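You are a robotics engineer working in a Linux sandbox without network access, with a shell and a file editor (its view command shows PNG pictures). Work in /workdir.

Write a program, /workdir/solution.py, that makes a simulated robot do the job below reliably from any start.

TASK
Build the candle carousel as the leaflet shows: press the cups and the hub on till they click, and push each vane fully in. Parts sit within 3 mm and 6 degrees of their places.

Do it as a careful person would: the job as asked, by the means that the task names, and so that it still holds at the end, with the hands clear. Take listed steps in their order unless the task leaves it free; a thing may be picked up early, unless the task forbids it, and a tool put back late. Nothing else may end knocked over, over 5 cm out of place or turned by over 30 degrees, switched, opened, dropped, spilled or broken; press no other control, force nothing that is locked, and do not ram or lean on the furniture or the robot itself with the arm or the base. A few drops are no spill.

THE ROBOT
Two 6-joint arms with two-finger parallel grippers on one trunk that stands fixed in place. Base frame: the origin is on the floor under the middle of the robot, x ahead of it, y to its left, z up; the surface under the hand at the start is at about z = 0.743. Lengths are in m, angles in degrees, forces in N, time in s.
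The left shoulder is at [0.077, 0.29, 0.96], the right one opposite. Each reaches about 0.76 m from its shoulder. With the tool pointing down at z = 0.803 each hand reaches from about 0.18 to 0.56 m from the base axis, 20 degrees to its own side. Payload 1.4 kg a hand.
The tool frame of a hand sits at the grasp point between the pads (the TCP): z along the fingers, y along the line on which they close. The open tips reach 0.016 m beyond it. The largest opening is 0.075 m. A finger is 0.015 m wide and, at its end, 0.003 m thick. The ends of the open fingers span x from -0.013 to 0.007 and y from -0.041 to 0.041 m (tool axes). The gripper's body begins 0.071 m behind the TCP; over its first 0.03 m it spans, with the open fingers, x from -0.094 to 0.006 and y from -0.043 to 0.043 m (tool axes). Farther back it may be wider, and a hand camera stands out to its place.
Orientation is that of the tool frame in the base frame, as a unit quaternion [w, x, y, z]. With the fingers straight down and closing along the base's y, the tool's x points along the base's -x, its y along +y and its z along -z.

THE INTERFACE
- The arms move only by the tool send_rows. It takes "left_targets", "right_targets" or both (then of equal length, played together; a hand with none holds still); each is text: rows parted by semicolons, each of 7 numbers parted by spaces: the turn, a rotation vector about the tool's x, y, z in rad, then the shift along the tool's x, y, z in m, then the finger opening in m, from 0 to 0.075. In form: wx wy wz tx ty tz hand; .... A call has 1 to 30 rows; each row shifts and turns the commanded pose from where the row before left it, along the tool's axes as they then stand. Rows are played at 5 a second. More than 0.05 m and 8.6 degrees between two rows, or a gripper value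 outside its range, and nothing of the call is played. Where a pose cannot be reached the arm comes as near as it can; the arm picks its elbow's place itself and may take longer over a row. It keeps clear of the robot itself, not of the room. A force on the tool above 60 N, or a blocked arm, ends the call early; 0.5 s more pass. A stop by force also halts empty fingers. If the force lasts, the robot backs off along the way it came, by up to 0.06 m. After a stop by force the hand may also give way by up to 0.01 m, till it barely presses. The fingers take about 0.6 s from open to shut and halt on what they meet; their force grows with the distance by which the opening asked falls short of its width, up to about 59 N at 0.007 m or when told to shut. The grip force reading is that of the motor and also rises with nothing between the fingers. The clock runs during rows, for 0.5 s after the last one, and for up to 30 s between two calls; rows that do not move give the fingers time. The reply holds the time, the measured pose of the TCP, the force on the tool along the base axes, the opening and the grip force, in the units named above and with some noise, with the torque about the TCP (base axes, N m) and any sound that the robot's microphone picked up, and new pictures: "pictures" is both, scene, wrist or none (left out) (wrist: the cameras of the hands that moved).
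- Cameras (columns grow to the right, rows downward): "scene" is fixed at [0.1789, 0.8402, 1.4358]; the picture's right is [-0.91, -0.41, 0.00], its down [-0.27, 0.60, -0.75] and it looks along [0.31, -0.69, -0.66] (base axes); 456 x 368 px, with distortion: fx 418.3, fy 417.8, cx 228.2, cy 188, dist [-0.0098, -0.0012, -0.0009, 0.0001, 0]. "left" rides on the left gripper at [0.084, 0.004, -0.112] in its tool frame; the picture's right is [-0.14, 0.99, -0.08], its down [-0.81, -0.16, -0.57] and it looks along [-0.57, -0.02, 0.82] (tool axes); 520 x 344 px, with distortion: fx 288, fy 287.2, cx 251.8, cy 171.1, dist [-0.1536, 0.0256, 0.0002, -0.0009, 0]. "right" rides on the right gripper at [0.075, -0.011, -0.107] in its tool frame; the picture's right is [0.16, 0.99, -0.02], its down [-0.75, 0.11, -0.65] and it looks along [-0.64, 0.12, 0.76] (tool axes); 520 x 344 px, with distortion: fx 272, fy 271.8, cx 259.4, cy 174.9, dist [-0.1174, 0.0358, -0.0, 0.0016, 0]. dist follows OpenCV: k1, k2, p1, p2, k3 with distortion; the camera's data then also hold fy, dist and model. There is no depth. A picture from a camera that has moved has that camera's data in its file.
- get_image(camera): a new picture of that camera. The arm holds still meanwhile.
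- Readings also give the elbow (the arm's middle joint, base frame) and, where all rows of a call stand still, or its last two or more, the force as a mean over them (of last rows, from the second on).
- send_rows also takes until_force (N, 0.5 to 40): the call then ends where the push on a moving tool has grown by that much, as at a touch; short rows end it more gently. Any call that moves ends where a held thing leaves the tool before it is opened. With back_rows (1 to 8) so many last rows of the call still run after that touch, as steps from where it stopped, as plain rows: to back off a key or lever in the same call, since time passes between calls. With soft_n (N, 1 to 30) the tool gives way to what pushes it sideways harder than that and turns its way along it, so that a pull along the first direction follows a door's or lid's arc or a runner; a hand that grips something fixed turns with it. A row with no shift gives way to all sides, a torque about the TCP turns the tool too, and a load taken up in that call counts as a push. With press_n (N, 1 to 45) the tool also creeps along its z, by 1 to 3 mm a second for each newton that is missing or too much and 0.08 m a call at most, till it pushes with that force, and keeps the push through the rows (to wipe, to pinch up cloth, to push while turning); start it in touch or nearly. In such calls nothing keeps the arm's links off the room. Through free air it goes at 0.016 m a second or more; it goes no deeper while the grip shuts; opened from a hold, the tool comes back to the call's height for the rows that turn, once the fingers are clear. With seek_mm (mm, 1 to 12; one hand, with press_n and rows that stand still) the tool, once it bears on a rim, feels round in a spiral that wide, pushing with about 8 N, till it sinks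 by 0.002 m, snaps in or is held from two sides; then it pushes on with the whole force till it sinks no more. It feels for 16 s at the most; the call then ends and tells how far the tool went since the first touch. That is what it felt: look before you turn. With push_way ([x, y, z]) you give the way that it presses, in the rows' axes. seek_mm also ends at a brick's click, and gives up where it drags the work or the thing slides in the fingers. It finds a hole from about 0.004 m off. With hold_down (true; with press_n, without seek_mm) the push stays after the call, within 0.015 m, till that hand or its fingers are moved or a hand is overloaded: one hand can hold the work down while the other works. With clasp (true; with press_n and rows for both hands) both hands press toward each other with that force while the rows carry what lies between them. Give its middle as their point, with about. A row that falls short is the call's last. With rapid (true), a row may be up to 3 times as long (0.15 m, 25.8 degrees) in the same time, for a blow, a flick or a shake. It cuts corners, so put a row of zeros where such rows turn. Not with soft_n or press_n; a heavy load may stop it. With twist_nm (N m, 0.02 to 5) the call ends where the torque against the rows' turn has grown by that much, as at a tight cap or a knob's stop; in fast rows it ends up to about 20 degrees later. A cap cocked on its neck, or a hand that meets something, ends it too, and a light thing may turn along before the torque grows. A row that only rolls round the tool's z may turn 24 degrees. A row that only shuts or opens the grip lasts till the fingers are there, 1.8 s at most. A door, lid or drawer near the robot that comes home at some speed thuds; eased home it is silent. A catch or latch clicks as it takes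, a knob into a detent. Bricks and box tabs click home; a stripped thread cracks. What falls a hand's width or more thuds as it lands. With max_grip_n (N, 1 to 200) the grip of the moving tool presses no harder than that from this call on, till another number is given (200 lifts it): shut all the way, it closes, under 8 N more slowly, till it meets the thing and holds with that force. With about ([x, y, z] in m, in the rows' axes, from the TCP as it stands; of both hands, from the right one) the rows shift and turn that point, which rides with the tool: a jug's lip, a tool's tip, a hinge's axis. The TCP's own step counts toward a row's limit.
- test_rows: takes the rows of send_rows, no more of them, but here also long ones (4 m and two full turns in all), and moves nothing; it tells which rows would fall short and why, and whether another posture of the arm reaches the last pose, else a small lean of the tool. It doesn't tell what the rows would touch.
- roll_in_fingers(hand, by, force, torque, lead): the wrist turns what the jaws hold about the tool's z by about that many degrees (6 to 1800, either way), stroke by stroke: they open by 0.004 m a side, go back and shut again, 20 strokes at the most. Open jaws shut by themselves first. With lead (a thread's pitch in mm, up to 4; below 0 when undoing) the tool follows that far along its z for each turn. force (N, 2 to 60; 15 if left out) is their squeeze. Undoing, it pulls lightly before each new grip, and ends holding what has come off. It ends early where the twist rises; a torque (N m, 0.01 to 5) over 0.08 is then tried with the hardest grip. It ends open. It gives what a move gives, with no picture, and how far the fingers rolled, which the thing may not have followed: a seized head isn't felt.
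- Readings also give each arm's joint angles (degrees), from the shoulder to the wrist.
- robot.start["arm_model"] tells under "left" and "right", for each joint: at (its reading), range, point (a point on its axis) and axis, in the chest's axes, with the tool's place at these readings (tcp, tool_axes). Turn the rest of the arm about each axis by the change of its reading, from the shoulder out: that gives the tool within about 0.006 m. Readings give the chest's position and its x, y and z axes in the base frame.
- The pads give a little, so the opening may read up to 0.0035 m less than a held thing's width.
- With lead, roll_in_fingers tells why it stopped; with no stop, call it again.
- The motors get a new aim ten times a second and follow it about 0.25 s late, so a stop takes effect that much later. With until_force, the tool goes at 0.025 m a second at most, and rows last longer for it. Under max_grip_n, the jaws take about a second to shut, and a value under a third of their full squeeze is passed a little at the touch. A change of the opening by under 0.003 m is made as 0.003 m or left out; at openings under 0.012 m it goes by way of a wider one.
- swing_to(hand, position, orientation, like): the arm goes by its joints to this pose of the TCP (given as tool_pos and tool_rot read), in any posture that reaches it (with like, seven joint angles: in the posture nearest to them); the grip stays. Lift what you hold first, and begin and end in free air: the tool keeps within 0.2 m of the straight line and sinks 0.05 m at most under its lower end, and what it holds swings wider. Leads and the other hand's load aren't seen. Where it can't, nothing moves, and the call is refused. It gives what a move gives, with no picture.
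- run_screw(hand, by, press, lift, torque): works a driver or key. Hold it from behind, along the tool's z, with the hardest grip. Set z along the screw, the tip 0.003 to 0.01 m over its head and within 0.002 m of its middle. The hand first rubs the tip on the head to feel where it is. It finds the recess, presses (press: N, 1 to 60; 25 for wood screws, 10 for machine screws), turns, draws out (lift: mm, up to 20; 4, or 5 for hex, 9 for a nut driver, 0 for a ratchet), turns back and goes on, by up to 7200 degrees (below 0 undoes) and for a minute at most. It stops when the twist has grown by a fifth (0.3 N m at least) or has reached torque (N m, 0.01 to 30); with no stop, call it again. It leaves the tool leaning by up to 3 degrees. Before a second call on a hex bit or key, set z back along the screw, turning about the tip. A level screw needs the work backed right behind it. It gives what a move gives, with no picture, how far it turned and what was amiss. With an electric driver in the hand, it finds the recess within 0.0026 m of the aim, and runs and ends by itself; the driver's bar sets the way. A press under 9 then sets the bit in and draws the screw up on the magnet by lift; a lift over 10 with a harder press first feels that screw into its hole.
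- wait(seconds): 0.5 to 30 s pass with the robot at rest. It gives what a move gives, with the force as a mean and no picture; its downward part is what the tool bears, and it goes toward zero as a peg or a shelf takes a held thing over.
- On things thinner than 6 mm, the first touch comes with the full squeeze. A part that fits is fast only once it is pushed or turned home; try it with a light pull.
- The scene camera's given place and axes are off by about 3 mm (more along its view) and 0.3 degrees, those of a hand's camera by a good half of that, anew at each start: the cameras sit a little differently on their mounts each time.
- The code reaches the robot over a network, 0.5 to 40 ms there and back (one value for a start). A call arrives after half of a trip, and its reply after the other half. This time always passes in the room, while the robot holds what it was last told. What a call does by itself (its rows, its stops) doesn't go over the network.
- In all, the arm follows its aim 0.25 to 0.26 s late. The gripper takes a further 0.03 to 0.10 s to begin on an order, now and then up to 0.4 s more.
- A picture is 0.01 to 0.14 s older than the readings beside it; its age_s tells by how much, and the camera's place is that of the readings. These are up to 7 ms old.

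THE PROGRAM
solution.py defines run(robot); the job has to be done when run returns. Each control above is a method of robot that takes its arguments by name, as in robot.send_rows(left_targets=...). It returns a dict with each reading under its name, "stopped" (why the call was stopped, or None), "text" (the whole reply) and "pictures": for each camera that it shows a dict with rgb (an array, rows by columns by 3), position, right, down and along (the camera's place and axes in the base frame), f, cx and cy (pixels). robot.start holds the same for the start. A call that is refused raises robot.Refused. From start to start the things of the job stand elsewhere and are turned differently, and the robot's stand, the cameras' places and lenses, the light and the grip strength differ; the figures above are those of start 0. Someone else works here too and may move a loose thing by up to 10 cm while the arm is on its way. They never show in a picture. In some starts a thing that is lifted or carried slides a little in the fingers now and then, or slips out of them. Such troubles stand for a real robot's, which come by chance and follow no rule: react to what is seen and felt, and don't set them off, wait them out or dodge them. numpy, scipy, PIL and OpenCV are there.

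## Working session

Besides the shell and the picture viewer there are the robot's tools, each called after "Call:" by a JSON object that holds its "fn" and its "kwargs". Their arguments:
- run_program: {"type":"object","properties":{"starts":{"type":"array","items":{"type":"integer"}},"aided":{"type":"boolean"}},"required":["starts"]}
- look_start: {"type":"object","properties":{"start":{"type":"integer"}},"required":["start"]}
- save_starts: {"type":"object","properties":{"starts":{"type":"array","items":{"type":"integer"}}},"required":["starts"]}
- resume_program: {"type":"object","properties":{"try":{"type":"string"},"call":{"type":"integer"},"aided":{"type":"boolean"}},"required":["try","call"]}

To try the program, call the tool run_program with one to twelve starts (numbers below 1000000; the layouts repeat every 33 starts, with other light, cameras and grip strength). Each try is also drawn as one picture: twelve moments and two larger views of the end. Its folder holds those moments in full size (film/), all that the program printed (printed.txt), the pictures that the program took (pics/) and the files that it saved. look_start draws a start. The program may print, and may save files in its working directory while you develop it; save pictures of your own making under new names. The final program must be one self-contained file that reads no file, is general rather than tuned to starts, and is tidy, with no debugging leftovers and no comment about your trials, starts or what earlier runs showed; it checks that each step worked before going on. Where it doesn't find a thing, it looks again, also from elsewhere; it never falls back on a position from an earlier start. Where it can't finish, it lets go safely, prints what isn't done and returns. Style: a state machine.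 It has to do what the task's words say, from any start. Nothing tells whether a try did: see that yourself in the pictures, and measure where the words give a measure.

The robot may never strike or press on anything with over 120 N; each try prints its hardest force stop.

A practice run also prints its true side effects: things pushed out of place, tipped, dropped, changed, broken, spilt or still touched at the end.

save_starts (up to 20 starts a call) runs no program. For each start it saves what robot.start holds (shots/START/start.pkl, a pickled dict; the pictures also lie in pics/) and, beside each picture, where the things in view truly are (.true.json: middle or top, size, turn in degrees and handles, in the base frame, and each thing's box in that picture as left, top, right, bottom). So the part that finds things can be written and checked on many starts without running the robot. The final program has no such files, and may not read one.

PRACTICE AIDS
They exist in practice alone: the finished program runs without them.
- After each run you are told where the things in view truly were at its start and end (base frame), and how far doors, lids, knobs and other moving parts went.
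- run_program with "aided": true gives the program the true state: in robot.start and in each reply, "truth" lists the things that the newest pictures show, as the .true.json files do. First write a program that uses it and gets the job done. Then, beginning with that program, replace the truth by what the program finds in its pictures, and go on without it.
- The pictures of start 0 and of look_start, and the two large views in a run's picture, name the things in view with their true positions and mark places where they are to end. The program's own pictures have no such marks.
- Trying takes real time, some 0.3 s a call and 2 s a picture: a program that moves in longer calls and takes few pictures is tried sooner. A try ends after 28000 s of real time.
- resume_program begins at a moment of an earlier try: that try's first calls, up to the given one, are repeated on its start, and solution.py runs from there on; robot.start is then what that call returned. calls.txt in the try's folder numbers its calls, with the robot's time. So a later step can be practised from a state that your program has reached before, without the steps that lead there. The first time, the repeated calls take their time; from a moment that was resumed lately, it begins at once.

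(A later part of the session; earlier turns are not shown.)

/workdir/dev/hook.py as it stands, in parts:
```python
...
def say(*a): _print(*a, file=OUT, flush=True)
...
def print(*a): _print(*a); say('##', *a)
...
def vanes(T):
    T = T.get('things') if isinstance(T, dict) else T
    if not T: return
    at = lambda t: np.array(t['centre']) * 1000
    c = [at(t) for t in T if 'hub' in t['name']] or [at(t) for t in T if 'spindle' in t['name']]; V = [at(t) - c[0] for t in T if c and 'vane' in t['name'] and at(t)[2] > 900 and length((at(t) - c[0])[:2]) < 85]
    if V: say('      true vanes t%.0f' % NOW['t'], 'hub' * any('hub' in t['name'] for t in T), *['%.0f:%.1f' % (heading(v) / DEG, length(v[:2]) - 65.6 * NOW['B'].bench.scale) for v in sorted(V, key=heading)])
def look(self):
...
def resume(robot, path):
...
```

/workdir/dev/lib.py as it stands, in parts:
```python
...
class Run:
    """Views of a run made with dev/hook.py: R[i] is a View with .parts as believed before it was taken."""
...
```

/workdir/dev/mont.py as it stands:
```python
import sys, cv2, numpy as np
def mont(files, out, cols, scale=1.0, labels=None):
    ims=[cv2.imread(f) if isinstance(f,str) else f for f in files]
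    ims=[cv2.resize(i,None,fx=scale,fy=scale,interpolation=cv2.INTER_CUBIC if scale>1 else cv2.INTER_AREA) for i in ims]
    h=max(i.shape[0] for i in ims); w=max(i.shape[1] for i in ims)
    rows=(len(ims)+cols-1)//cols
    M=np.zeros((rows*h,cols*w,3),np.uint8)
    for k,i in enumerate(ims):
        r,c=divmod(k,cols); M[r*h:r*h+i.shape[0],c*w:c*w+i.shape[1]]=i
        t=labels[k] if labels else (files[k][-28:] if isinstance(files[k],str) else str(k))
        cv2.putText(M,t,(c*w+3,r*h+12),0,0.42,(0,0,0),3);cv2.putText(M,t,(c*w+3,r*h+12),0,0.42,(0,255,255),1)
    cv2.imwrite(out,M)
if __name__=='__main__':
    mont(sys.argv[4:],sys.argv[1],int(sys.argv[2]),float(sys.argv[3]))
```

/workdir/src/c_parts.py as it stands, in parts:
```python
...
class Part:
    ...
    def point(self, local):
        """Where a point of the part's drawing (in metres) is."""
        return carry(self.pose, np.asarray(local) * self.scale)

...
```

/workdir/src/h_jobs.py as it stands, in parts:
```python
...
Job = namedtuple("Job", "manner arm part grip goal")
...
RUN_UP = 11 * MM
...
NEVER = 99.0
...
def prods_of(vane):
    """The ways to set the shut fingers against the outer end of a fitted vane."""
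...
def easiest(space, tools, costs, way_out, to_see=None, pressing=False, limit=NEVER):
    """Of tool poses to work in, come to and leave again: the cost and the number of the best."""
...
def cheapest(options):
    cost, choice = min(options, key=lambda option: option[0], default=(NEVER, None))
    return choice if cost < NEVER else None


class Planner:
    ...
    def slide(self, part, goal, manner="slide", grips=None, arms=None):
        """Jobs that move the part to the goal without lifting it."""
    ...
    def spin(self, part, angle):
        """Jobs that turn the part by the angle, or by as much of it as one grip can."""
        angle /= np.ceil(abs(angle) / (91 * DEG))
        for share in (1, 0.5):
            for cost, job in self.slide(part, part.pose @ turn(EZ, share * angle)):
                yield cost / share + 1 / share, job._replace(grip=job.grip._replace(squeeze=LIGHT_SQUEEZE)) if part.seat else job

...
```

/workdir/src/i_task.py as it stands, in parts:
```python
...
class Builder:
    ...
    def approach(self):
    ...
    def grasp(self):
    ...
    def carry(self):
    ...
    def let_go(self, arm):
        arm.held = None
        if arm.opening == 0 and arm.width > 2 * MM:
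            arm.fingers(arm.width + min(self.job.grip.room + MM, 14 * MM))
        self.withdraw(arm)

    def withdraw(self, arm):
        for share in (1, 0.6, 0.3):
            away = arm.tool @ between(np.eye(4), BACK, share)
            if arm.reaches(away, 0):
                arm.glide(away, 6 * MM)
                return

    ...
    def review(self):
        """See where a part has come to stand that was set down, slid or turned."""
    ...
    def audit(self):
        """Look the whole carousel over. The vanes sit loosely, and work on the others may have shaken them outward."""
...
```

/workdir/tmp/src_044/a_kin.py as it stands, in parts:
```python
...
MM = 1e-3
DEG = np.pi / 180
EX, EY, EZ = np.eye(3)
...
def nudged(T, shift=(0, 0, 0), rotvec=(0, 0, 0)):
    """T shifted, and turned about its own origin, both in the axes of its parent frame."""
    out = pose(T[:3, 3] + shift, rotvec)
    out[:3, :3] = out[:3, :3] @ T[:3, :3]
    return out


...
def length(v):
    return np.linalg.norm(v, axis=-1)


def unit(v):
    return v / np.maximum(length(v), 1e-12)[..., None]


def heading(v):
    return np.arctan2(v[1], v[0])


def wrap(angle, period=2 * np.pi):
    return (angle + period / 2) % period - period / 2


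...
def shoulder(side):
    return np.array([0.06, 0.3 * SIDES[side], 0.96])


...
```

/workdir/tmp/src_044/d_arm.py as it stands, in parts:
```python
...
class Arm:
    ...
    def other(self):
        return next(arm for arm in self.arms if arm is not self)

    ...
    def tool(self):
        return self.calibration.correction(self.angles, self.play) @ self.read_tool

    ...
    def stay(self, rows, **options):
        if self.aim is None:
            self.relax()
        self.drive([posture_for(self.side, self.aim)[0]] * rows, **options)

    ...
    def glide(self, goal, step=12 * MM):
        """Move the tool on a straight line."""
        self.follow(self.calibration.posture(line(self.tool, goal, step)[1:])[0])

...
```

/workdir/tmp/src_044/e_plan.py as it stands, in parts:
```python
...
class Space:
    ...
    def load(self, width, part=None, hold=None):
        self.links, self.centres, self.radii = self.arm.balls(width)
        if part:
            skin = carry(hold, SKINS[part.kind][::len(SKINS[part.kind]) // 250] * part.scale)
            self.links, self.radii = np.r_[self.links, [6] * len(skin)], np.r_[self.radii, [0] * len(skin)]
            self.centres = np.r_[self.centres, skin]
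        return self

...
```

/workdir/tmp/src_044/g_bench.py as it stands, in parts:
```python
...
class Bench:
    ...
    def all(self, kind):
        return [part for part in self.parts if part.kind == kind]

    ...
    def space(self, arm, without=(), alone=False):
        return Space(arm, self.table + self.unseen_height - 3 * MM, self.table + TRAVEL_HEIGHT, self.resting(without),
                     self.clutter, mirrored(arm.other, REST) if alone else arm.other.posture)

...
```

View /workdir/tmp/a.png

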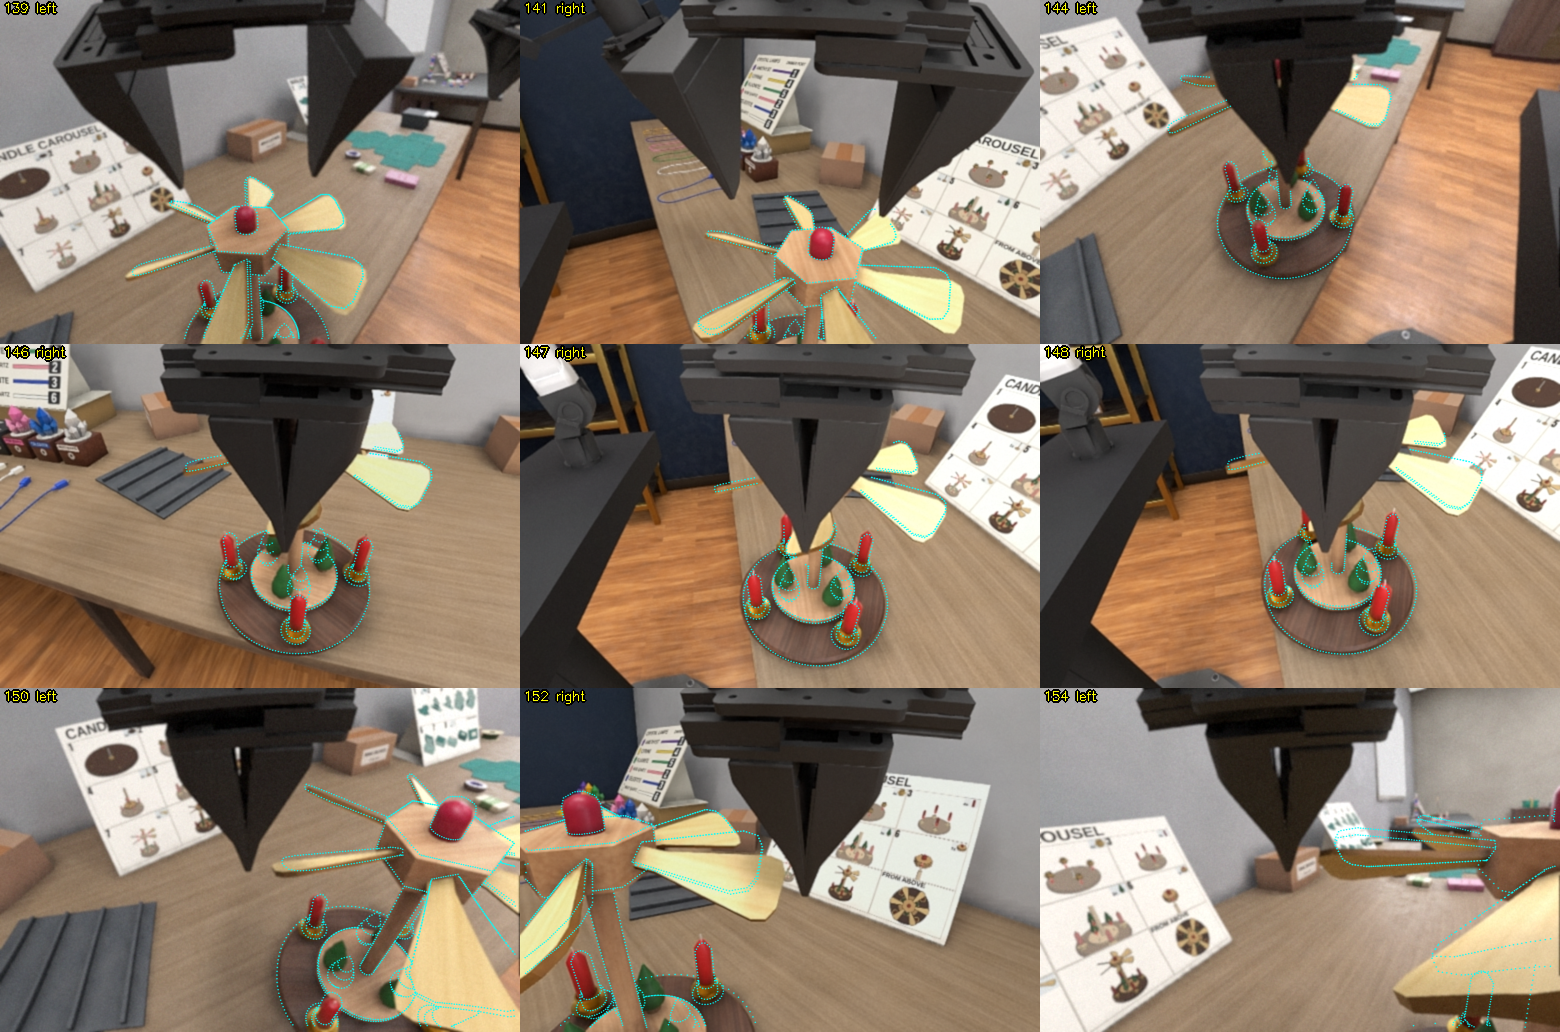

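```bash
cd /workdir/dev && python - <<'E'
s=open('hook.py').read()
s=s.replace('''    if V: say('      true vanes''','''    if len(V) >= 4:
        for _ in range(3):
            V = np.array(V); h = np.arctan2(V[:, 1], V[:, 0]); r = length(V[:, :2]); e = wrap(h - h[0], 60 * DEG)
            V = V - [*np.linalg.lstsq(np.c_[-np.sin(h), np.cos(h), r], e * r, rcond=None)[0][:2], 0]
        V = list(V)
    if V: say('      true vanes''')
open('hook.py','w').write(s)
E
cat > x1.py <<'E'

def peek(A, tag):
    say('   ..', tag, A.force); vanes(A.robot.get_image(camera='scene').get('truth'))
def one(b, vane, A, over=4, dwell=0):
    B = b.bench; prods = prods_of(vane); space = B.space(A, [vane]).load(0)
    cost, n = easiest(space, vane.pose @ [p.tool for p in prods], [p.cost for p in prods], 0 * EZ)
    say('PROD', A.side, heading(vane.seat.outward) / DEG, cost)
    if cost >= NEVER: return
    b.job = Job('prod', A, vane, prods[n], None); b.arm, b.part = A, vane; b.approach(); start = A.tool; out = vane.seat.outward
    stroke = carry(vane.seat.pose, 0.1 * vane.scale * EX) - vane.point(0.1 * EX); say('   stroke', stroke @ out * 1000, stroke[2] * 1000); peek(A, 'before')
    touch = nudged(start, -RUN_UP * out); A.glide(touch, 3 * MM); peek(A, 'touch')
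    goal = nudged(touch, stroke - over * MM * out); A.glide(goal, 1.5 * MM); peek(A, 'pushed %s' % ((A.tool - goal)[:3, 3] @ np.array([out, EZ]).T * 1000))
    if dwell: A.stay(25); peek(A, 'dwelt')
    A.glide(nudged(goal, 0.015 * out), 2 * MM); peek(A, 'back'); A.stay(20); peek(A, 'waited'); vane.pose = vane.seat.pose; b.withdraw(A)
def near(b, A):
    hub = b.bench.all('hub')[0]
    return sorted(b.bench.all('vane'), key=lambda v: -v.seat.outward @ unit(shoulder(A.side) - hub.place))
def run(robot):
    b = resume(robot, '045_start71/' + STATE); B = b.bench; B.check = lambda: None; L, R = B.arms; hub = B.all('hub')[0]
    b.audit()
    one(b, near(b, L)[0], L, dwell=1); one(b, near(b, L)[1], L); B.rest(L); one(b, near(b, R)[0], R, dwell=1); one(b, near(b, R)[1], R, 2)
    rest = B.rest
    for k in range(6):
      try:
        B.rest = rest; B.rest(L)
        job = cheapest((c, j) for c, j in b.planner.spin(hub, 60 * DEG) if j.arm is R); b.job, b.arm, b.part, b.seat = job, R, hub, None
        b.approach(); peek(R, 'free'); b.grasp(); peek(R, 'gripped'); b.slide(); peek(R, 'turned'); R.held = None
        if k == 0: R.stay(30); R.stay(30); peek(R, 'held 12 s')
        B.rest = lambda arm: None
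        try: one(b, near(b, L)[0], L, dwell=k == 0)
        except Setback as e: say(e)
        b.job, b.arm, b.part = job, R, hub; b.let_go(R); peek(R, 'released'); b.review()
      except Setback as e: say(e)
    B.rest = rest; b.audit()
E
ls ../runs/045_start71/state_*; grep -n "^choose" ../runs/045_start71/dev.txt | sed -n 14,18p | cut -c1-100; grep -n "19[45][0-9]\.\|195[0-9]" ../runs/045_start71/calls.txt | head -30 | cut -c1-150; head -3 ../runs/045_start71/calls.txt
```

```text
../runs/045_start71/state_0.pkl
../runs/045_start71/state_133.pkl
../runs/045_start71/state_155.pkl
../runs/045_start71/state_172.pkl
../runs/045_start71/state_226.pkl
../runs/045_start71/state_248.pkl
../runs/045_start71/state_301.pkl
../runs/045_start71/state_322.pkl
../runs/045_start71/state_342.pkl
../runs/045_start71/state_401.pkl
../runs/045_start71/state_421.pkl
../runs/045_start71/state_439.pkl
../runs/045_start71/state_456.pkl
../runs/045_start71/state_518.pkl
../runs/045_start71/state_532.pkl
../runs/045_start71/state_543.pkl
../runs/045_start71/state_555.pkl
../runs/045_start71/state_566.pkl
../runs/045_start71/state_57.pkl
../runs/045_start71/state_579.pkl
../runs/045_start71/state_594.pkl
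../runs/045_start71/state_606.pkl
../runs/045_start71/state_619.pkl
../runs/045_start71/state_632.pkl
../runs/045_start71/state_643.pkl
../runs/045_start71/state_655.pkl
../runs/045_start71/state_665.pkl
../runs/045_start71/state_679.pkl
../runs/045_start71/state_691.pkl
../runs/045_start71/state_703.pkl
../runs/045_start71/state_715.pkl
../runs/045_start71/state_727.pkl
../runs/045_start71/state_738.pkl
../runs/045_start71/state_75.pkl
../runs/045_start71/state_752.pkl
358:choose t1862 c439 JOB slide left hub [455.3  29.8 941.2] -> [455.3  29.8 941.2] turn 60 pitch 29
373:choose t1891 c456 JOB carry left vane [648.9 503.6 756.2] -> [446.8  40.6 954.1] pitch 32 cost 1
427:choose t1950 c518 
435:choose t1980 c532 JOB prod left vane [443.4  43.7 956.5] -> [364.5 129.  957.4] pitch 15 cost 0.
443:choose t2002 c543 JOB prod right vane [437.5  25.4 956.6] -> [324.1  -0.  956.5] pitch 15 cost 0
1533:1533 1942.0 s send_rows
1534:1534 1942.7 s send_rows
1535:1535 1942.7 s get_image
1536:1536 1943.5 s send_rows
1537:1537 1943.5 s get_image
1538:1538 1944.5 s send_rows
1539:1539 1946.5 s send_rows
1540:1540 1948.6 s send_rows
1541:1541 1949.4 s send_rows
1542:1542 1949.4 s get_image
1543:1543 1950.1 s send_rows
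1544:1544 1950.2 s get_image
1545:1545 1954.7 s send_rows
1546:1546 1957.8 s send_rows
1547:1547 1958.5 s send_rows
1548:1548 1958.5 s get_image
1 0.8 s swing_to
2 4.1 s send_rows
3 4.8 s swing_to
```

```bash
cd /workdir/dev && python - <<'E'
s=open('x1.py').read()
s=s.replace("""    say('   ..', tag, A.force); vanes(A.robot.get_image(camera='scene').get('truth'))""","""    say('   ..', tag, A.force); all = {}
    for cam in ('scene', 'right', 'left'):
        T = A.robot.get_image(camera=cam).get('truth'); T = T.get('things') if isinstance(T, dict) else T
        all.update({(t['name'], round(t['yaw'] / 3)): t for t in T or [] if not any(k[0] == t['name'] and abs(k[1] - t['yaw'] / 3) < 3 for k in all)})
        if sum('vane' in k[0] for k in all) >= 6: break
    vanes(list(all.values()))""").replace('STATE',"'state_518.pkl'")
open('x1.py','w').write(s)
E
cd ..; cat src/*.py dev/hook.py dev/x1.py > solution.py; python -c "import ast;ast.parse(open('solution.py').read())"
```

```text
(no output)
```

Call:
{"fn": "resume_program", "kwargs": {"try": "045_start71", "call": 1544, "aided": true}}

```text
start 71: the program ran to its end; ended at 2430 s after 524 calls; force stops 0; side effects: none; picture: runs/046_start71/film.png
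truly, at the start (base frame, m): carousel foot middle [0.666, 0.022, 0.774], turned 25.0 degrees; carousel spindle middle [0.661, -0.25, 0.835], turned -92.0 degrees; little fir middle [0.421, -0.122, 0.768], turned 179.0 degrees; little fir middle [0.596, 0.214, 0.768], turned -48.0 degrees; little fir middle [0.458, -0.05, 0.768], turned -172.0 degrees; red candle middle [0.36, 0.4, 0.771], turned 131.0 degrees; red candle middle [0.465, 0.594, 0.771], turned -155.0 degrees; red candle middle [0.364, 0.486, 0.771], turned 127.0 degrees; red candle middle [0.5, -0.296, 0.771], turned 120.0 degrees; fan vane middle [0.588, 0.471, 0.756], turned -103.0 degrees; fan vane middle [0.648, 0.457, 0.756], turned -103.0 degrees; fan vane middle [0.707, 0.443, 0.756], turned -103.0 degrees; fan vane middle [0.558, 0.343, 0.756], turned -103.0 degrees; fan vane middle [0.617, 0.329, 0.756], turned -103.0 degrees; fan vane middle [0.677, 0.315, 0.756], turned -103.0 degrees; candle cup middle [0.39, 0.145, 0.753], turned -165.0 degrees
truly, at the end (base frame, m): carousel foot middle [0.457, 0.029, 0.774], turned 64.0 degrees; carousel spindle middle [0.457, 0.029, 0.858], turned 46.0 degrees; little fir middle [0.486, 0.001, 0.799], turned -92.0 degrees; little fir middle [0.418, 0.018, 0.799], turned -3.0 degrees; little fir middle [0.467, 0.068, 0.799], turned 159.0 degrees; red candle middle [0.536, 0.057, 0.801], turned 90.0 degrees; red candle middle [0.485, -0.05, 0.802], turned 132.0 degrees; red candle middle [0.378, 0.001, 0.801], turned 54.0 degrees; red candle middle [0.429, 0.109, 0.801], turned 168.0 degrees; fan vane middle [0.589, 0.471, 0.756], turned -103.0 degrees; fan vane middle [0.648, 0.457, 0.756], turned -103.0 degrees; fan vane middle [0.707, 0.443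, 0.756], turned -103.0 degrees; fan vane middle [0.558, 0.335, 0.756], turned 75.0 degrees; fan vane middle [0.618, 0.329, 0.756], turned -103.0 degrees; fan vane middle [0.677, 0.315, 0.756], turned -103.0 degrees; candle cup middle [0.536, 0.057, 0.769], turned 165.0 degrees
```

```bash
cd /workdir; cat > dev/pk.py <<'E'
import sys,re
L=open(f'/workdir/runs/{sys.argv[1]}/dev.txt').read().split('\n')
for i,l in enumerate(L):
    if l.startswith('   ..'):
        n=L[i+1]; v=re.findall(r'(-?\d+):(-?[\d.]+)',n) if 'true vanes' in n else []
        print('  ',' '.join('%5s'%b for a,b in v),'|',v[0][0] if v else '',re.sub(' +',' ',l[5:]) if 'push' in l or 'dwel' in l or 'touch' in l else l[5:].split('[')[0])
    elif not re.match(r'      (fit|true|turn)|  (appr|review|slide|grasp)',l): print(l[:170])
E
python dev/pk.py 046_start71
```

```text
  audit t1947 c16 [ 2.4  4.5  0.4 -0.2  1.1  5.2][  38.5  -21.5  158.5 -141.5  -81.5   98.5]
PROD left 158.54300199461915 2.0165395820334444
   stroke -4.119252760348172 -1.7757577499633026
    |   before 
    |   touch [-2.7 0.1 -0.4]
    |   pushed [ 0.8 -1.4] [-1.9 0.8 -0.1]
    |   dwelt [-1.5 0.4 -0.3]
    |   back 
    |   waited 
PROD left 98.54363617815964 0.3388855204268957
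   stroke -1.8040924884811878 -3.8219990388999037
    |   before 
    |   touch [1.8 1.8 1.4]
    |   pushed [-0.4 -1.1] [-2. 0.6 -0.8]
    |   back 
    |   waited 
PROD right -141.4564812269919 0.05243110936852591
   stroke -8.266493865384376 3.804646382146726
    |   before 
    |   touch [-3.7 -3.4 -3.9]
    |   pushed [ 0.7 -1.6] [-4.1 -5.4 -2.7]
    |   dwelt [-1.6 -1.6 -0.9]
    |   back 
    |   waited 
PROD right -81.45636382184033 0.656920374606917
   stroke -2.9163612308888998 -1.34745749823717
    |   before 
    |   touch [-2.1 -2.4 -1.3]
    |   pushed [ 0.6 -0.6] [-4.4 -2.6 -2.3]
    |   back 
    |   waited 
    |   free 
    |   gripped 
    |   turned 
    |   held 12 s 
PROD left 158.23670727015562 0.20310044420584183
   stroke 2.1502557827467417 -2.510996510077468
    |   before 
    |   touch [-1.8 0.3 -1. ]
    |   pushed [ 1.1 -1.1] [ 0. 0.8 -0.1]
    |   dwelt [-0.4 1.3 -0.2]
    |   back 
    |   waited 
    |   released 
    |   free 
    |   gripped 
    |   turned 
PROD left 158.968826566352 0.12561497958310197
   stroke -1.6587432808668914 -0.43652577594432973
    |   before 
    |   touch [-4.9 3.6 -3.1]
    |   pushed [ 0.4 -0.4] [-1.8 0.9 -0.5]
    |   back 
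    |   waited 
    |   released 
    |   free 
    |   gripped 
    |   turned 
PROD left 158.28235775544783 0.11975440179518829
   stroke -4.071050016446903 -1.3734554376282349
    |   before 
    |   touch [-2.4 2.1 -0.9]
    |   pushed [ 1. -1.2] [-1.6 1.2 -0.8]
    |   back 
    |   waited 
    |   released 
    |   free 
    |   gripped 
    |   turned 
PROD left 155.31874909647865 0.18534581009467685
   stroke 0.14497560791202113 -1.911812395948842
    |   before 
    |   touch [-0.6 0. -0.7]
    |   pushed [ 1.5 -1.1] [-0.7 0.6 0. ]
    |   back 
    |   waited 
    |   released 
    |   free 
    |   gripped 
    |   turned 
PROD left 151.64459784589124 0.16833252926474002
   stroke 1.4471629782160733 -2.628546566894485
    |   before 
    |   touch [-1.7 1.6 -1.8]
    |   pushed [0.1 0.7] [ 0.9 -0.8 0.7]
    |   back 
    |   waited 
    |   released 
    |   free 
    |   gripped 
    |   turned 
PROD left 153.16789184747648 0.17413083516240485
   stroke -0.8338261654030507 -1.3210315052223365
    |   before 
    |   touch [-1.5 1.2 -0.5]
    |   pushed [ 1.7 -0.7] [-1.5 -0.2 -0.6]
    |   back 
    |   waited 
    |   released 
  audit t2430 c288 [ 2.4  5.2 -1.2  1.6  3.3  1.8][  31.1  -28.9  151.1 -148.9  -88.9   91.1]
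```

```bash
cd /workdir; grep -n -B14 -A4 "## Setback" runs/036_start74/dev.txt | cut -c1-210 | head -120
```

```text
135-## A cup is fitted.
136-  inspect t364 c303 
137-choose t364 c303 JOB carry left cup [581.7  59.1 730.9] -> [486.8  28.5 750.2] pitch 29 cost 0.0
138-      fit confirm [73] cup 0.67 [ 0.1 -0.6  0.1] [0. 0. 0.]
139-      fit confirm [73, 74] cup 0.66 [ 0.5 -0.5 -0.4] [0. 0. 0.]
140-      fit confirm [73, 74, 75] cup 0.63 [ 0.3 -0.3 -0.3] [0. 0. 0.]
141-  approach t380 c315 miss [ 0.1  0.5 -0.7]
142-  grasp t382 c316 width 22.8 of 22.4
143-  lift t385 c318 
144-      fit check_hold [76] cup 0.56 [0.4 1.2 0.9] [-0.1 -0.4  0.1]
145-      fit check_hold [76] cup 0.56 [0.3 1.2 1.1] [-0.1 -0.4  0.2]
146-      fit check_hold [76] cup 0.58 [-1.6  2.8 20. ] [2.8 2.7 0.1]
147-      fit check_hold [76] cup 0.19 [-0.5  0.9  7.6] [ 0.6  1.8 -0.2]
148-  carry t389 c321 hold [-0.4  0.8 -0.3] [-0.1 -0.4  0. ]
149:## Setback in 'sight': no free way for the right arm
150-  recover t410 c325 
151-      fit check_hold [78] cup 0.61 [-0.   0.5 -0.2] [-0.2  0.2  0.2]
152-      fit check_hold [78] cup 0.62 [ 0.   0.6 -0.2] [-0.2  0.4  0.3]
153-      fit check_hold [78] cup 0.62 [-1.7 -0.8 18.6] [-2.5  2.9 -0.1]
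--
161-  sight t445 c335 rel [-0.4  1.8 38.2] [ 0.7 -1.7 -0.2]
162-      fit measure [81, 82] foot 0.79 [ 0.2 -0.1 -0.3] [-0.   0.   0.1] cup 0.64 [-0.8  0.5  0.5] [ 0.5 -0.1 -0.1]
163-    seen rel [-1.4  0.3 18.9] [ 0.5  0.1 -0.2]
164-      fit measure [83, 84] foot 0.81 [-0.2  0.2 -0.2] [-0.  -0.  -0.1] cup 0.65 [-0.2 -0.3  0.5] [-1.6  0.4  0.2]
165-    seen rel [ 0.4  0.1 11.6] [-1.2  0.2  0.3]
166-  align t455 c350 rel [-0.3  0.2  9.2] [ 0.1 -0.1  0. ]
167-  insert t457 c353 rel [-0.1 -0.6  7.8] [-0.1 -0.1 -0. ]
168-      push 5 0.0 left 6.3 [-4.5  1.9  3.3]
169-      push 5 0.1 left 5.4 [-2.3  0.6  5. ]
170-      push 5 0.0 left 5.1 [ 2.1 -0.6  5.3]
171-      push 12 0.0 left 2.9 [-3.2  0.4  9.4]
172-      push 12 0.3 left 2.7 [ 6.2 -2.1 11.5]
173-      push 12 0.0 left 2.3 [-1.1  1.4 11.8]
174-   !! 467.3 {'left hand out of reach, approached as far as the arm can': 'row 1 (row 1: the arm would meet the other arm; short by 0.011 m and 2.0 degrees)'}
175:## Setback in 'press': left hand out of reach, approached as far as the arm can
176-  recover t471 c363 
177-      fit likeness [85] foot 0.25 [-1.1  1.4  2.1] [-1.2 -1.7  0.4]
178-      fit check_hold [85] cup 0.61 [ 0.3 -0.8 -1.7] [ 1.1  0.5 -0.1]
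179-      fit check_hold [85] cup 0.60 [ 0.1 -1.1 -2.1] [ 1.2  0.5 -0.2]
180-      fit check_hold [85] cup 0.49 [-0.  -1.7 15.2] [ 3.3 -2.1 -0.1]
181-      fit check_hold [85] cup 0.23 [2.7 0.7 2.2] [ 0.6 -0.6  0. ]
182:## Setback in 'carry': no free way for the right arm
183-  recover t495 c368 
184-      fit likeness [86] foot 0.17 [0.1 0.8 1.4] [0.2 0.5 0.1]
185-      fit check_hold [86] cup 0.59 [-0.  -0.6 -0.9] [-0.2  0.4  0.1]
186-      fit check_hold [86] cup 0.59 [-0.1 -0.8 -1.1] [-0.1  0.4  0. ]
187-      fit check_hold [86] cup 0.55 [ 0.7 -0.4 16.8] [ 2.6 -1.3  0.1]
188-      fit check_hold [86] cup 0.20 [ 0.1 -1.   2.7] [-9.2  4.4  0.6]
189-  carry t510 c373 hold [-1.   0.8  1.7] [-0.3  0.3  0.1]
190-      fit likeness [87] foot 0.15 [-0.2  0.3  0.3] [-0.2  0.7 -0.1]
191:## Setback in 'sight': a foot is not where it was
192-  recover t513 c378 
193-   !! 521.2 {'heard': 'thud'}
194-      fit likeness [88] foot 0.02 [-0.3  0.1 -0.1] [-0.3 -0.3  0. ]
195-      fit likeness [88] vane 0.34 [-0.3  0.1 -0.3] [ 0.3  0.6 -0.5]
```

```bash
cd /workdir; grep -n -B12 -A30 "left the tool" runs/036_start79/dev.txt | cut -c1-190 | head -70; grep -B3 -A5 "no free way" runs/036_start98/dev.txt | cut -c1-190
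```

```text
432-      fit check_hold [187] fir 0.30 [-8.7  5.4 13.9] [-7.4 -8.7 -0.2]
433-      fit check_hold [187] fir 0.16 [-4.7  4.8 28.3] [-1.8 -2.6  0.1]
434-  carry t975 c806 hold [-0.5  0.5  1.7] [-0.3  1.6  0.2]
435-      fit check_hold [188, 189] fir 0.68 [-0.4 -1.5 -1.9] [-1.4 -0.  -0.5]
436-      fit check_hold [188, 189] fir 0.68 [-0.4 -1.7 -2. ] [-1.5  0.  -0.5]
437-      fit check_hold [188, 189] fir 0.19 [-0.2 -3.7  9.2] [-3.9 -0.4 -0.1]
438-      fit check_hold [188, 189] fir 0.22 [-1.9 -8.1 19.8] [-1.2 -0.9 -0.1]
439-      turn spindle 0.7
440-      fit sight [188, 189] spindle 0.90 [ 0.   0.  -0.2] [-0.   0.  -0.7]
441-  sight t982 c811 rel [-3.7 -1.2 37.4] [-1.3  0.1 -0.5]
442-      fit measure [190, 191] spindle 0.88 [-0.1 -0.6  0.2] [ 0.   0.  -0.3] fir 0.66 [ 0.6 -0.3  0.1] [-0.6 -0.4 -0.5]
443-    seen rel [ 0.9  1.7 19.9] [-0.5 -0.6  0.1]
444:   !! 988.3 {'heard': 'thud', 'stopped in row 1 (left hand)': 'the held thing left the tool; the commanded pose is now the measured one'}
445:## Setback in 'align': stopped in row 1 (left hand): the held thing left the tool; the commanded pose is now the measured one
446-  recover t992 c821 
447-      fit find_standing [194] fir 0.00 [0. 0. 0.] [0. 0. 0.]
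448-      fit find_standing [194] fir 0.00 [0. 0. 0.] [0. 0. 0.]
449-      fit find_standing [193, 194] fir 0.01 [-0.8 -0.1 -0.5] [0. 0. 0.]
450-      fit find_standing [193, 194] fir 0.01 [-0.1  0.3 -0.2] [ 0.  0. -0.]
451-      fit find_standing [192, 193, 194] fir 0.12 [-1.8  2.4  1.2] [0. 0. 0.]
452-      fit find_standing [192, 193, 194] fir 0.12 [-0.3  0.5  0.2] [ 0.  0. -0.]
453-      fit find_standing [194, 197, 193, 195, 196] fir 0.12 [-1.   0.1 -1.2] [0. 0. 0.]
454-      fit find_standing [194, 197, 193, 195, 196] fir 0.13 [-0.1 -0.  -0.4] [0. 0. 0.]
455-      fit find_standing [194, 193, 192, 196, 195] fir 0.11 [ 3.3 -3.5 -0.4] [0. 0. 0.]
456-      fit find_standing [194, 193, 192, 196, 195] fir 0.11 [ 0.2 -0.7 -0.6] [ 0.   0.  -0.2]
457-      fit find_standing [197, 194] fir 0.02 [0.7 0.2 0.4] [0. 0. 0.]
458-      fit find_standing [197, 194] fir 0.02 [0.1 0.1 0.1] [ 0.  0. -0.]
459-      fit find_standing [193, 197, 194] fir 0.06 [ 3.2  3.4 -0.1] [0. 0. 0.]
460-      fit find_standing [193, 197, 194] fir 0.05 [0.8 1.1 0. ] [ 0.   0.  -0.1]
461-  search t1045 c844 parts 19
462-      fit find_standing [212, 214, 217, 221, 220, 198, 207] fir 0.14 [4.1 2.9 0.8] [0. 0. 0.]
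463-      fit find_standing [212, 214, 217, 221, 220, 198, 207] fir 0.14 [0.6 0.5 0.5] [0. 0. 0.]
464-      fit find_standing [212, 214, 217, 220, 222, 198, 207] fir 0.24 [ 7.   0.5 -1.2] [0. 0. 0.]
465-      fit find_standing [212, 214, 217, 220, 222, 198, 207] fir 0.27 [ 2.1  0.  -0.2] [ 0.   0.  -0.3]
466-      fit find_standing [209, 211, 205, 206, 202, 201, 218] fir 0.19 [ 2.1 -0.1  1. ] [0. 0. 0.]
467-      fit find_standing [209, 211, 205, 206, 202, 201, 218] fir 0.20 [ 0.6 -0.1  0.1] [ 0.   0.  -0.1]
468-      fit find_standing [211, 209, 205, 206, 210, 201, 218] fir 0.17 [ 0.3 -0.4  0.7] [0. 0. 0.]
469-      fit find_standing [211, 209, 205, 206, 210, 201, 218] fir 0.17 [-0.  -0.1  0.1] [ 0.  0. -0.]
470-      fit find_standing [212, 214, 217, 220, 222, 198, 207] fir 0.25 [-0.7  1.2  0.3] [0. 0. 0.]
471-      fit find_standing [212, 214, 217, 220, 222, 198, 207] fir 0.25 [-0.1  0.2  0.3] [ 0.   0.  -0.1]
472-  survey t1154 c930 parts 19
473-choose t1154 c930 
474-      fit find_standing [240, 242, 245, 248, 249, 227] fir 0.12 [4.7 2.8 1.5] [0. 0. 0.]
475-      fit find_standing [240, 242, 245, 248, 249, 227] fir 0.12 [0.2 0.7 0.1] [0. 0. 0.]
## A fir is fitted.
  inspect t826 c697 
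choose t826 c697 JOB carry right fir [ 328.3 -321.2  748.4] -> [460.6 -65.1 779.2] pitch 25 cost 0.6
## Setback in 'approach': no free way for the right arm
  recover t860 c701 
choose t860 c701 JOB carry right fir [ 328.3 -321.2  748.4] -> [460.6 -65.1 779.2] pitch 25 cost 0.6
      fit confirm [158] fir 0.67 [-0.8 -0.2  0.3] [ 0.  0. -0.]
      fit confirm [158, 159] fir 0.51 [ 1.1 -0.4 -0.1] [ 0.  0. -0.]
      fit confirm [158, 159, 160] fir 0.50 [0.3 0.1 0.1] [ 0.  0. -0.]
```

```bash
cd /workdir/dev && OMP_NUM_THREADS=1 python - <<'E'
from lib import *
R=Run('036_start79'); R2=Run('036_start74')
ims=[R[i].rgb[::-1,::-1,::-1].copy() for i in (190,191,193,196)]+[R2[i].rgb[::-1,::-1,::-1].copy() for i in (83,84,85,86)]
mont(ims,'/workdir/tmp/a.png',4,.75,['79:%d'%i for i in (190,191,193,196)]+['74:%d'%i for i in (83,84,85,86)])
for i in (193,196,197):
    T=R[i].truth; T=T.get('things') if isinstance(T,dict) else T
    print([t for t in T or [] if 'fir' in t['name']][:3])
for i in (77,78,79,80,83,84,85,86): print(i,R2[i].side,R2[i].angles/DEG, R2[i].tool[:3,3], R2[i].other[0][:3,3])
E
grep "JOB\|grasp" ../runs/036_start79/dev.txt | tail -4; sed -n 154,161p ../runs/036_start74/dev.txt | cut -c1-150
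```

```text
[{'name': 'little fir', 'centre': [0.424, -0.041, 0.812], 'size': [0.028, 0.028, 0.061], 'yaw': 73.0, 'tilt': 0, 'foot_top_z': [0.782, 0.843]}, {'name': 'little fir', 'centre': [0.385, 0.021, 0.812], 'size': [0.028, 0.028, 0.061], 'yaw': -24.0, 'tilt': 0, 'foot_top_z': [0.782, 0.843]}, {'name': 'little fir', 'centre': [0.458, 0.023, 0.812], 'size': [0.028, 0.028, 0.061], 'yaw': -44.0, 'tilt': 0, 'foot_top_z': [0.782, 0.843]}]
[{'name': 'little fir', 'centre': [0.424, -0.041, 0.812], 'size': [0.028, 0.028, 0.061], 'yaw': 73.0, 'tilt': 0, 'foot_top_z': [0.782, 0.843]}, {'name': 'little fir', 'centre': [0.385, 0.021, 0.812], 'size': [0.028, 0.028, 0.061], 'yaw': -24.0, 'tilt': 0, 'foot_top_z': [0.782, 0.843]}, {'name': 'little fir', 'centre': [0.458, 0.023, 0.812], 'size': [0.028, 0.028, 0.061], 'yaw': -44.0, 'tilt': 0, 'foot_top_z': [0.782, 0.843]}]
[{'name': 'little fir', 'centre': [0.424, -0.041, 0.812], 'size': [0.028, 0.028, 0.061], 'yaw': 73.0, 'tilt': 0, 'foot_top_z': [0.782, 0.843]}, {'name': 'little fir', 'centre': [0.385, 0.021, 0.812], 'size': [0.028, 0.028, 0.061], 'yaw': -24.0, 'tilt': 0, 'foot_top_z': [0.782, 0.843]}, {'name': 'little fir', 'centre': [0.458, 0.023, 0.812], 'size': [0.028, 0.028, 0.061], 'yaw': -44.0, 'tilt': 0, 'foot_top_z': [0.782, 0.843]}]
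77 left [-36.91  56.65 -33.71  61.95  26.79 -80.06] [0.48 0.02 0.82] [ 0.32 -0.4   1.06]
78 left [-36.86  56.64 -33.73  61.99  26.78 -80.13] [0.48 0.02 0.82] [ 0.32 -0.4   1.06]
79 left [-26.14  58.08 -35.96  64.6  -29.84  78.3 ] [0.49 0.03 0.82] [ 0.32 -0.4   1.06]
80 right [ 63.9   37.82  12.81   9.37 -55.61  53.39] [0.37 0.05 0.83] [0.49 0.03 0.82]
83 left [-25.72  62.1  -36.92  62.5  -31.21  77.97] [0.49 0.03 0.79] [0.37 0.05 0.83]
84 right [ 63.9   37.82  12.81   9.37 -55.61  53.39] [0.37 0.05 0.83] [0.49 0.03 0.79]
85 left [-26.4   61.68 -40.62  68.37 -29.58  77.82] [0.48 0.04 0.81] [0.37 0.05 0.83]
86 left [-26.45  61.88 -41.32  69.57 -29.02  78.02] [0.48 0.04 0.81] [0.37 0.05 0.83]
choose t875 c735 JOB carry left fir [394.2 383.1 750.2] -> [386.6  19.1 781. ] pitch 45 cost 0.2
  grasp t900 c748 width 26.9 of 28.3
choose t942 c787 JOB carry left fir [721.  -27.8 751.1] -> [459.1  24.2 782.9] pitch 63 cost 3.0
  grasp t966 c801 width 15.7 of 16.6
      fit check_hold [78] cup 0.22 [4.3 3.2 2.7] [-0.8  0.7 -0.1]
  carry t419 c329 hold [-0.7  1.2  0.1] [-0.1 -0.1 -0.1]
      fit check_hold [79, 80] cup 0.62 [0.2 0.7 0.2] [ 0.6 -1.6 -0.1]
      fit check_hold [79, 80] cup 0.62 [0.2 0.8 0.3] [ 0.6 -1.6 -0.2]
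      fit check_hold [79, 80] cup 0.30 [-1.2 -1.5  6.2] [-6.4  4.8 -0.1]
      fit check_hold [79, 80] cup 0.25 [0.9 4.3 8.2] [ 2.4  0.3 -0.1]
      fit sight [79, 80] foot 0.77 [ 1.3 -0.1 -0. ] [-0.  -0.   0.1]
  sight t445 c335 rel [-0.4  1.8 38.2] [ 0.7 -1.7 -0.2]
```

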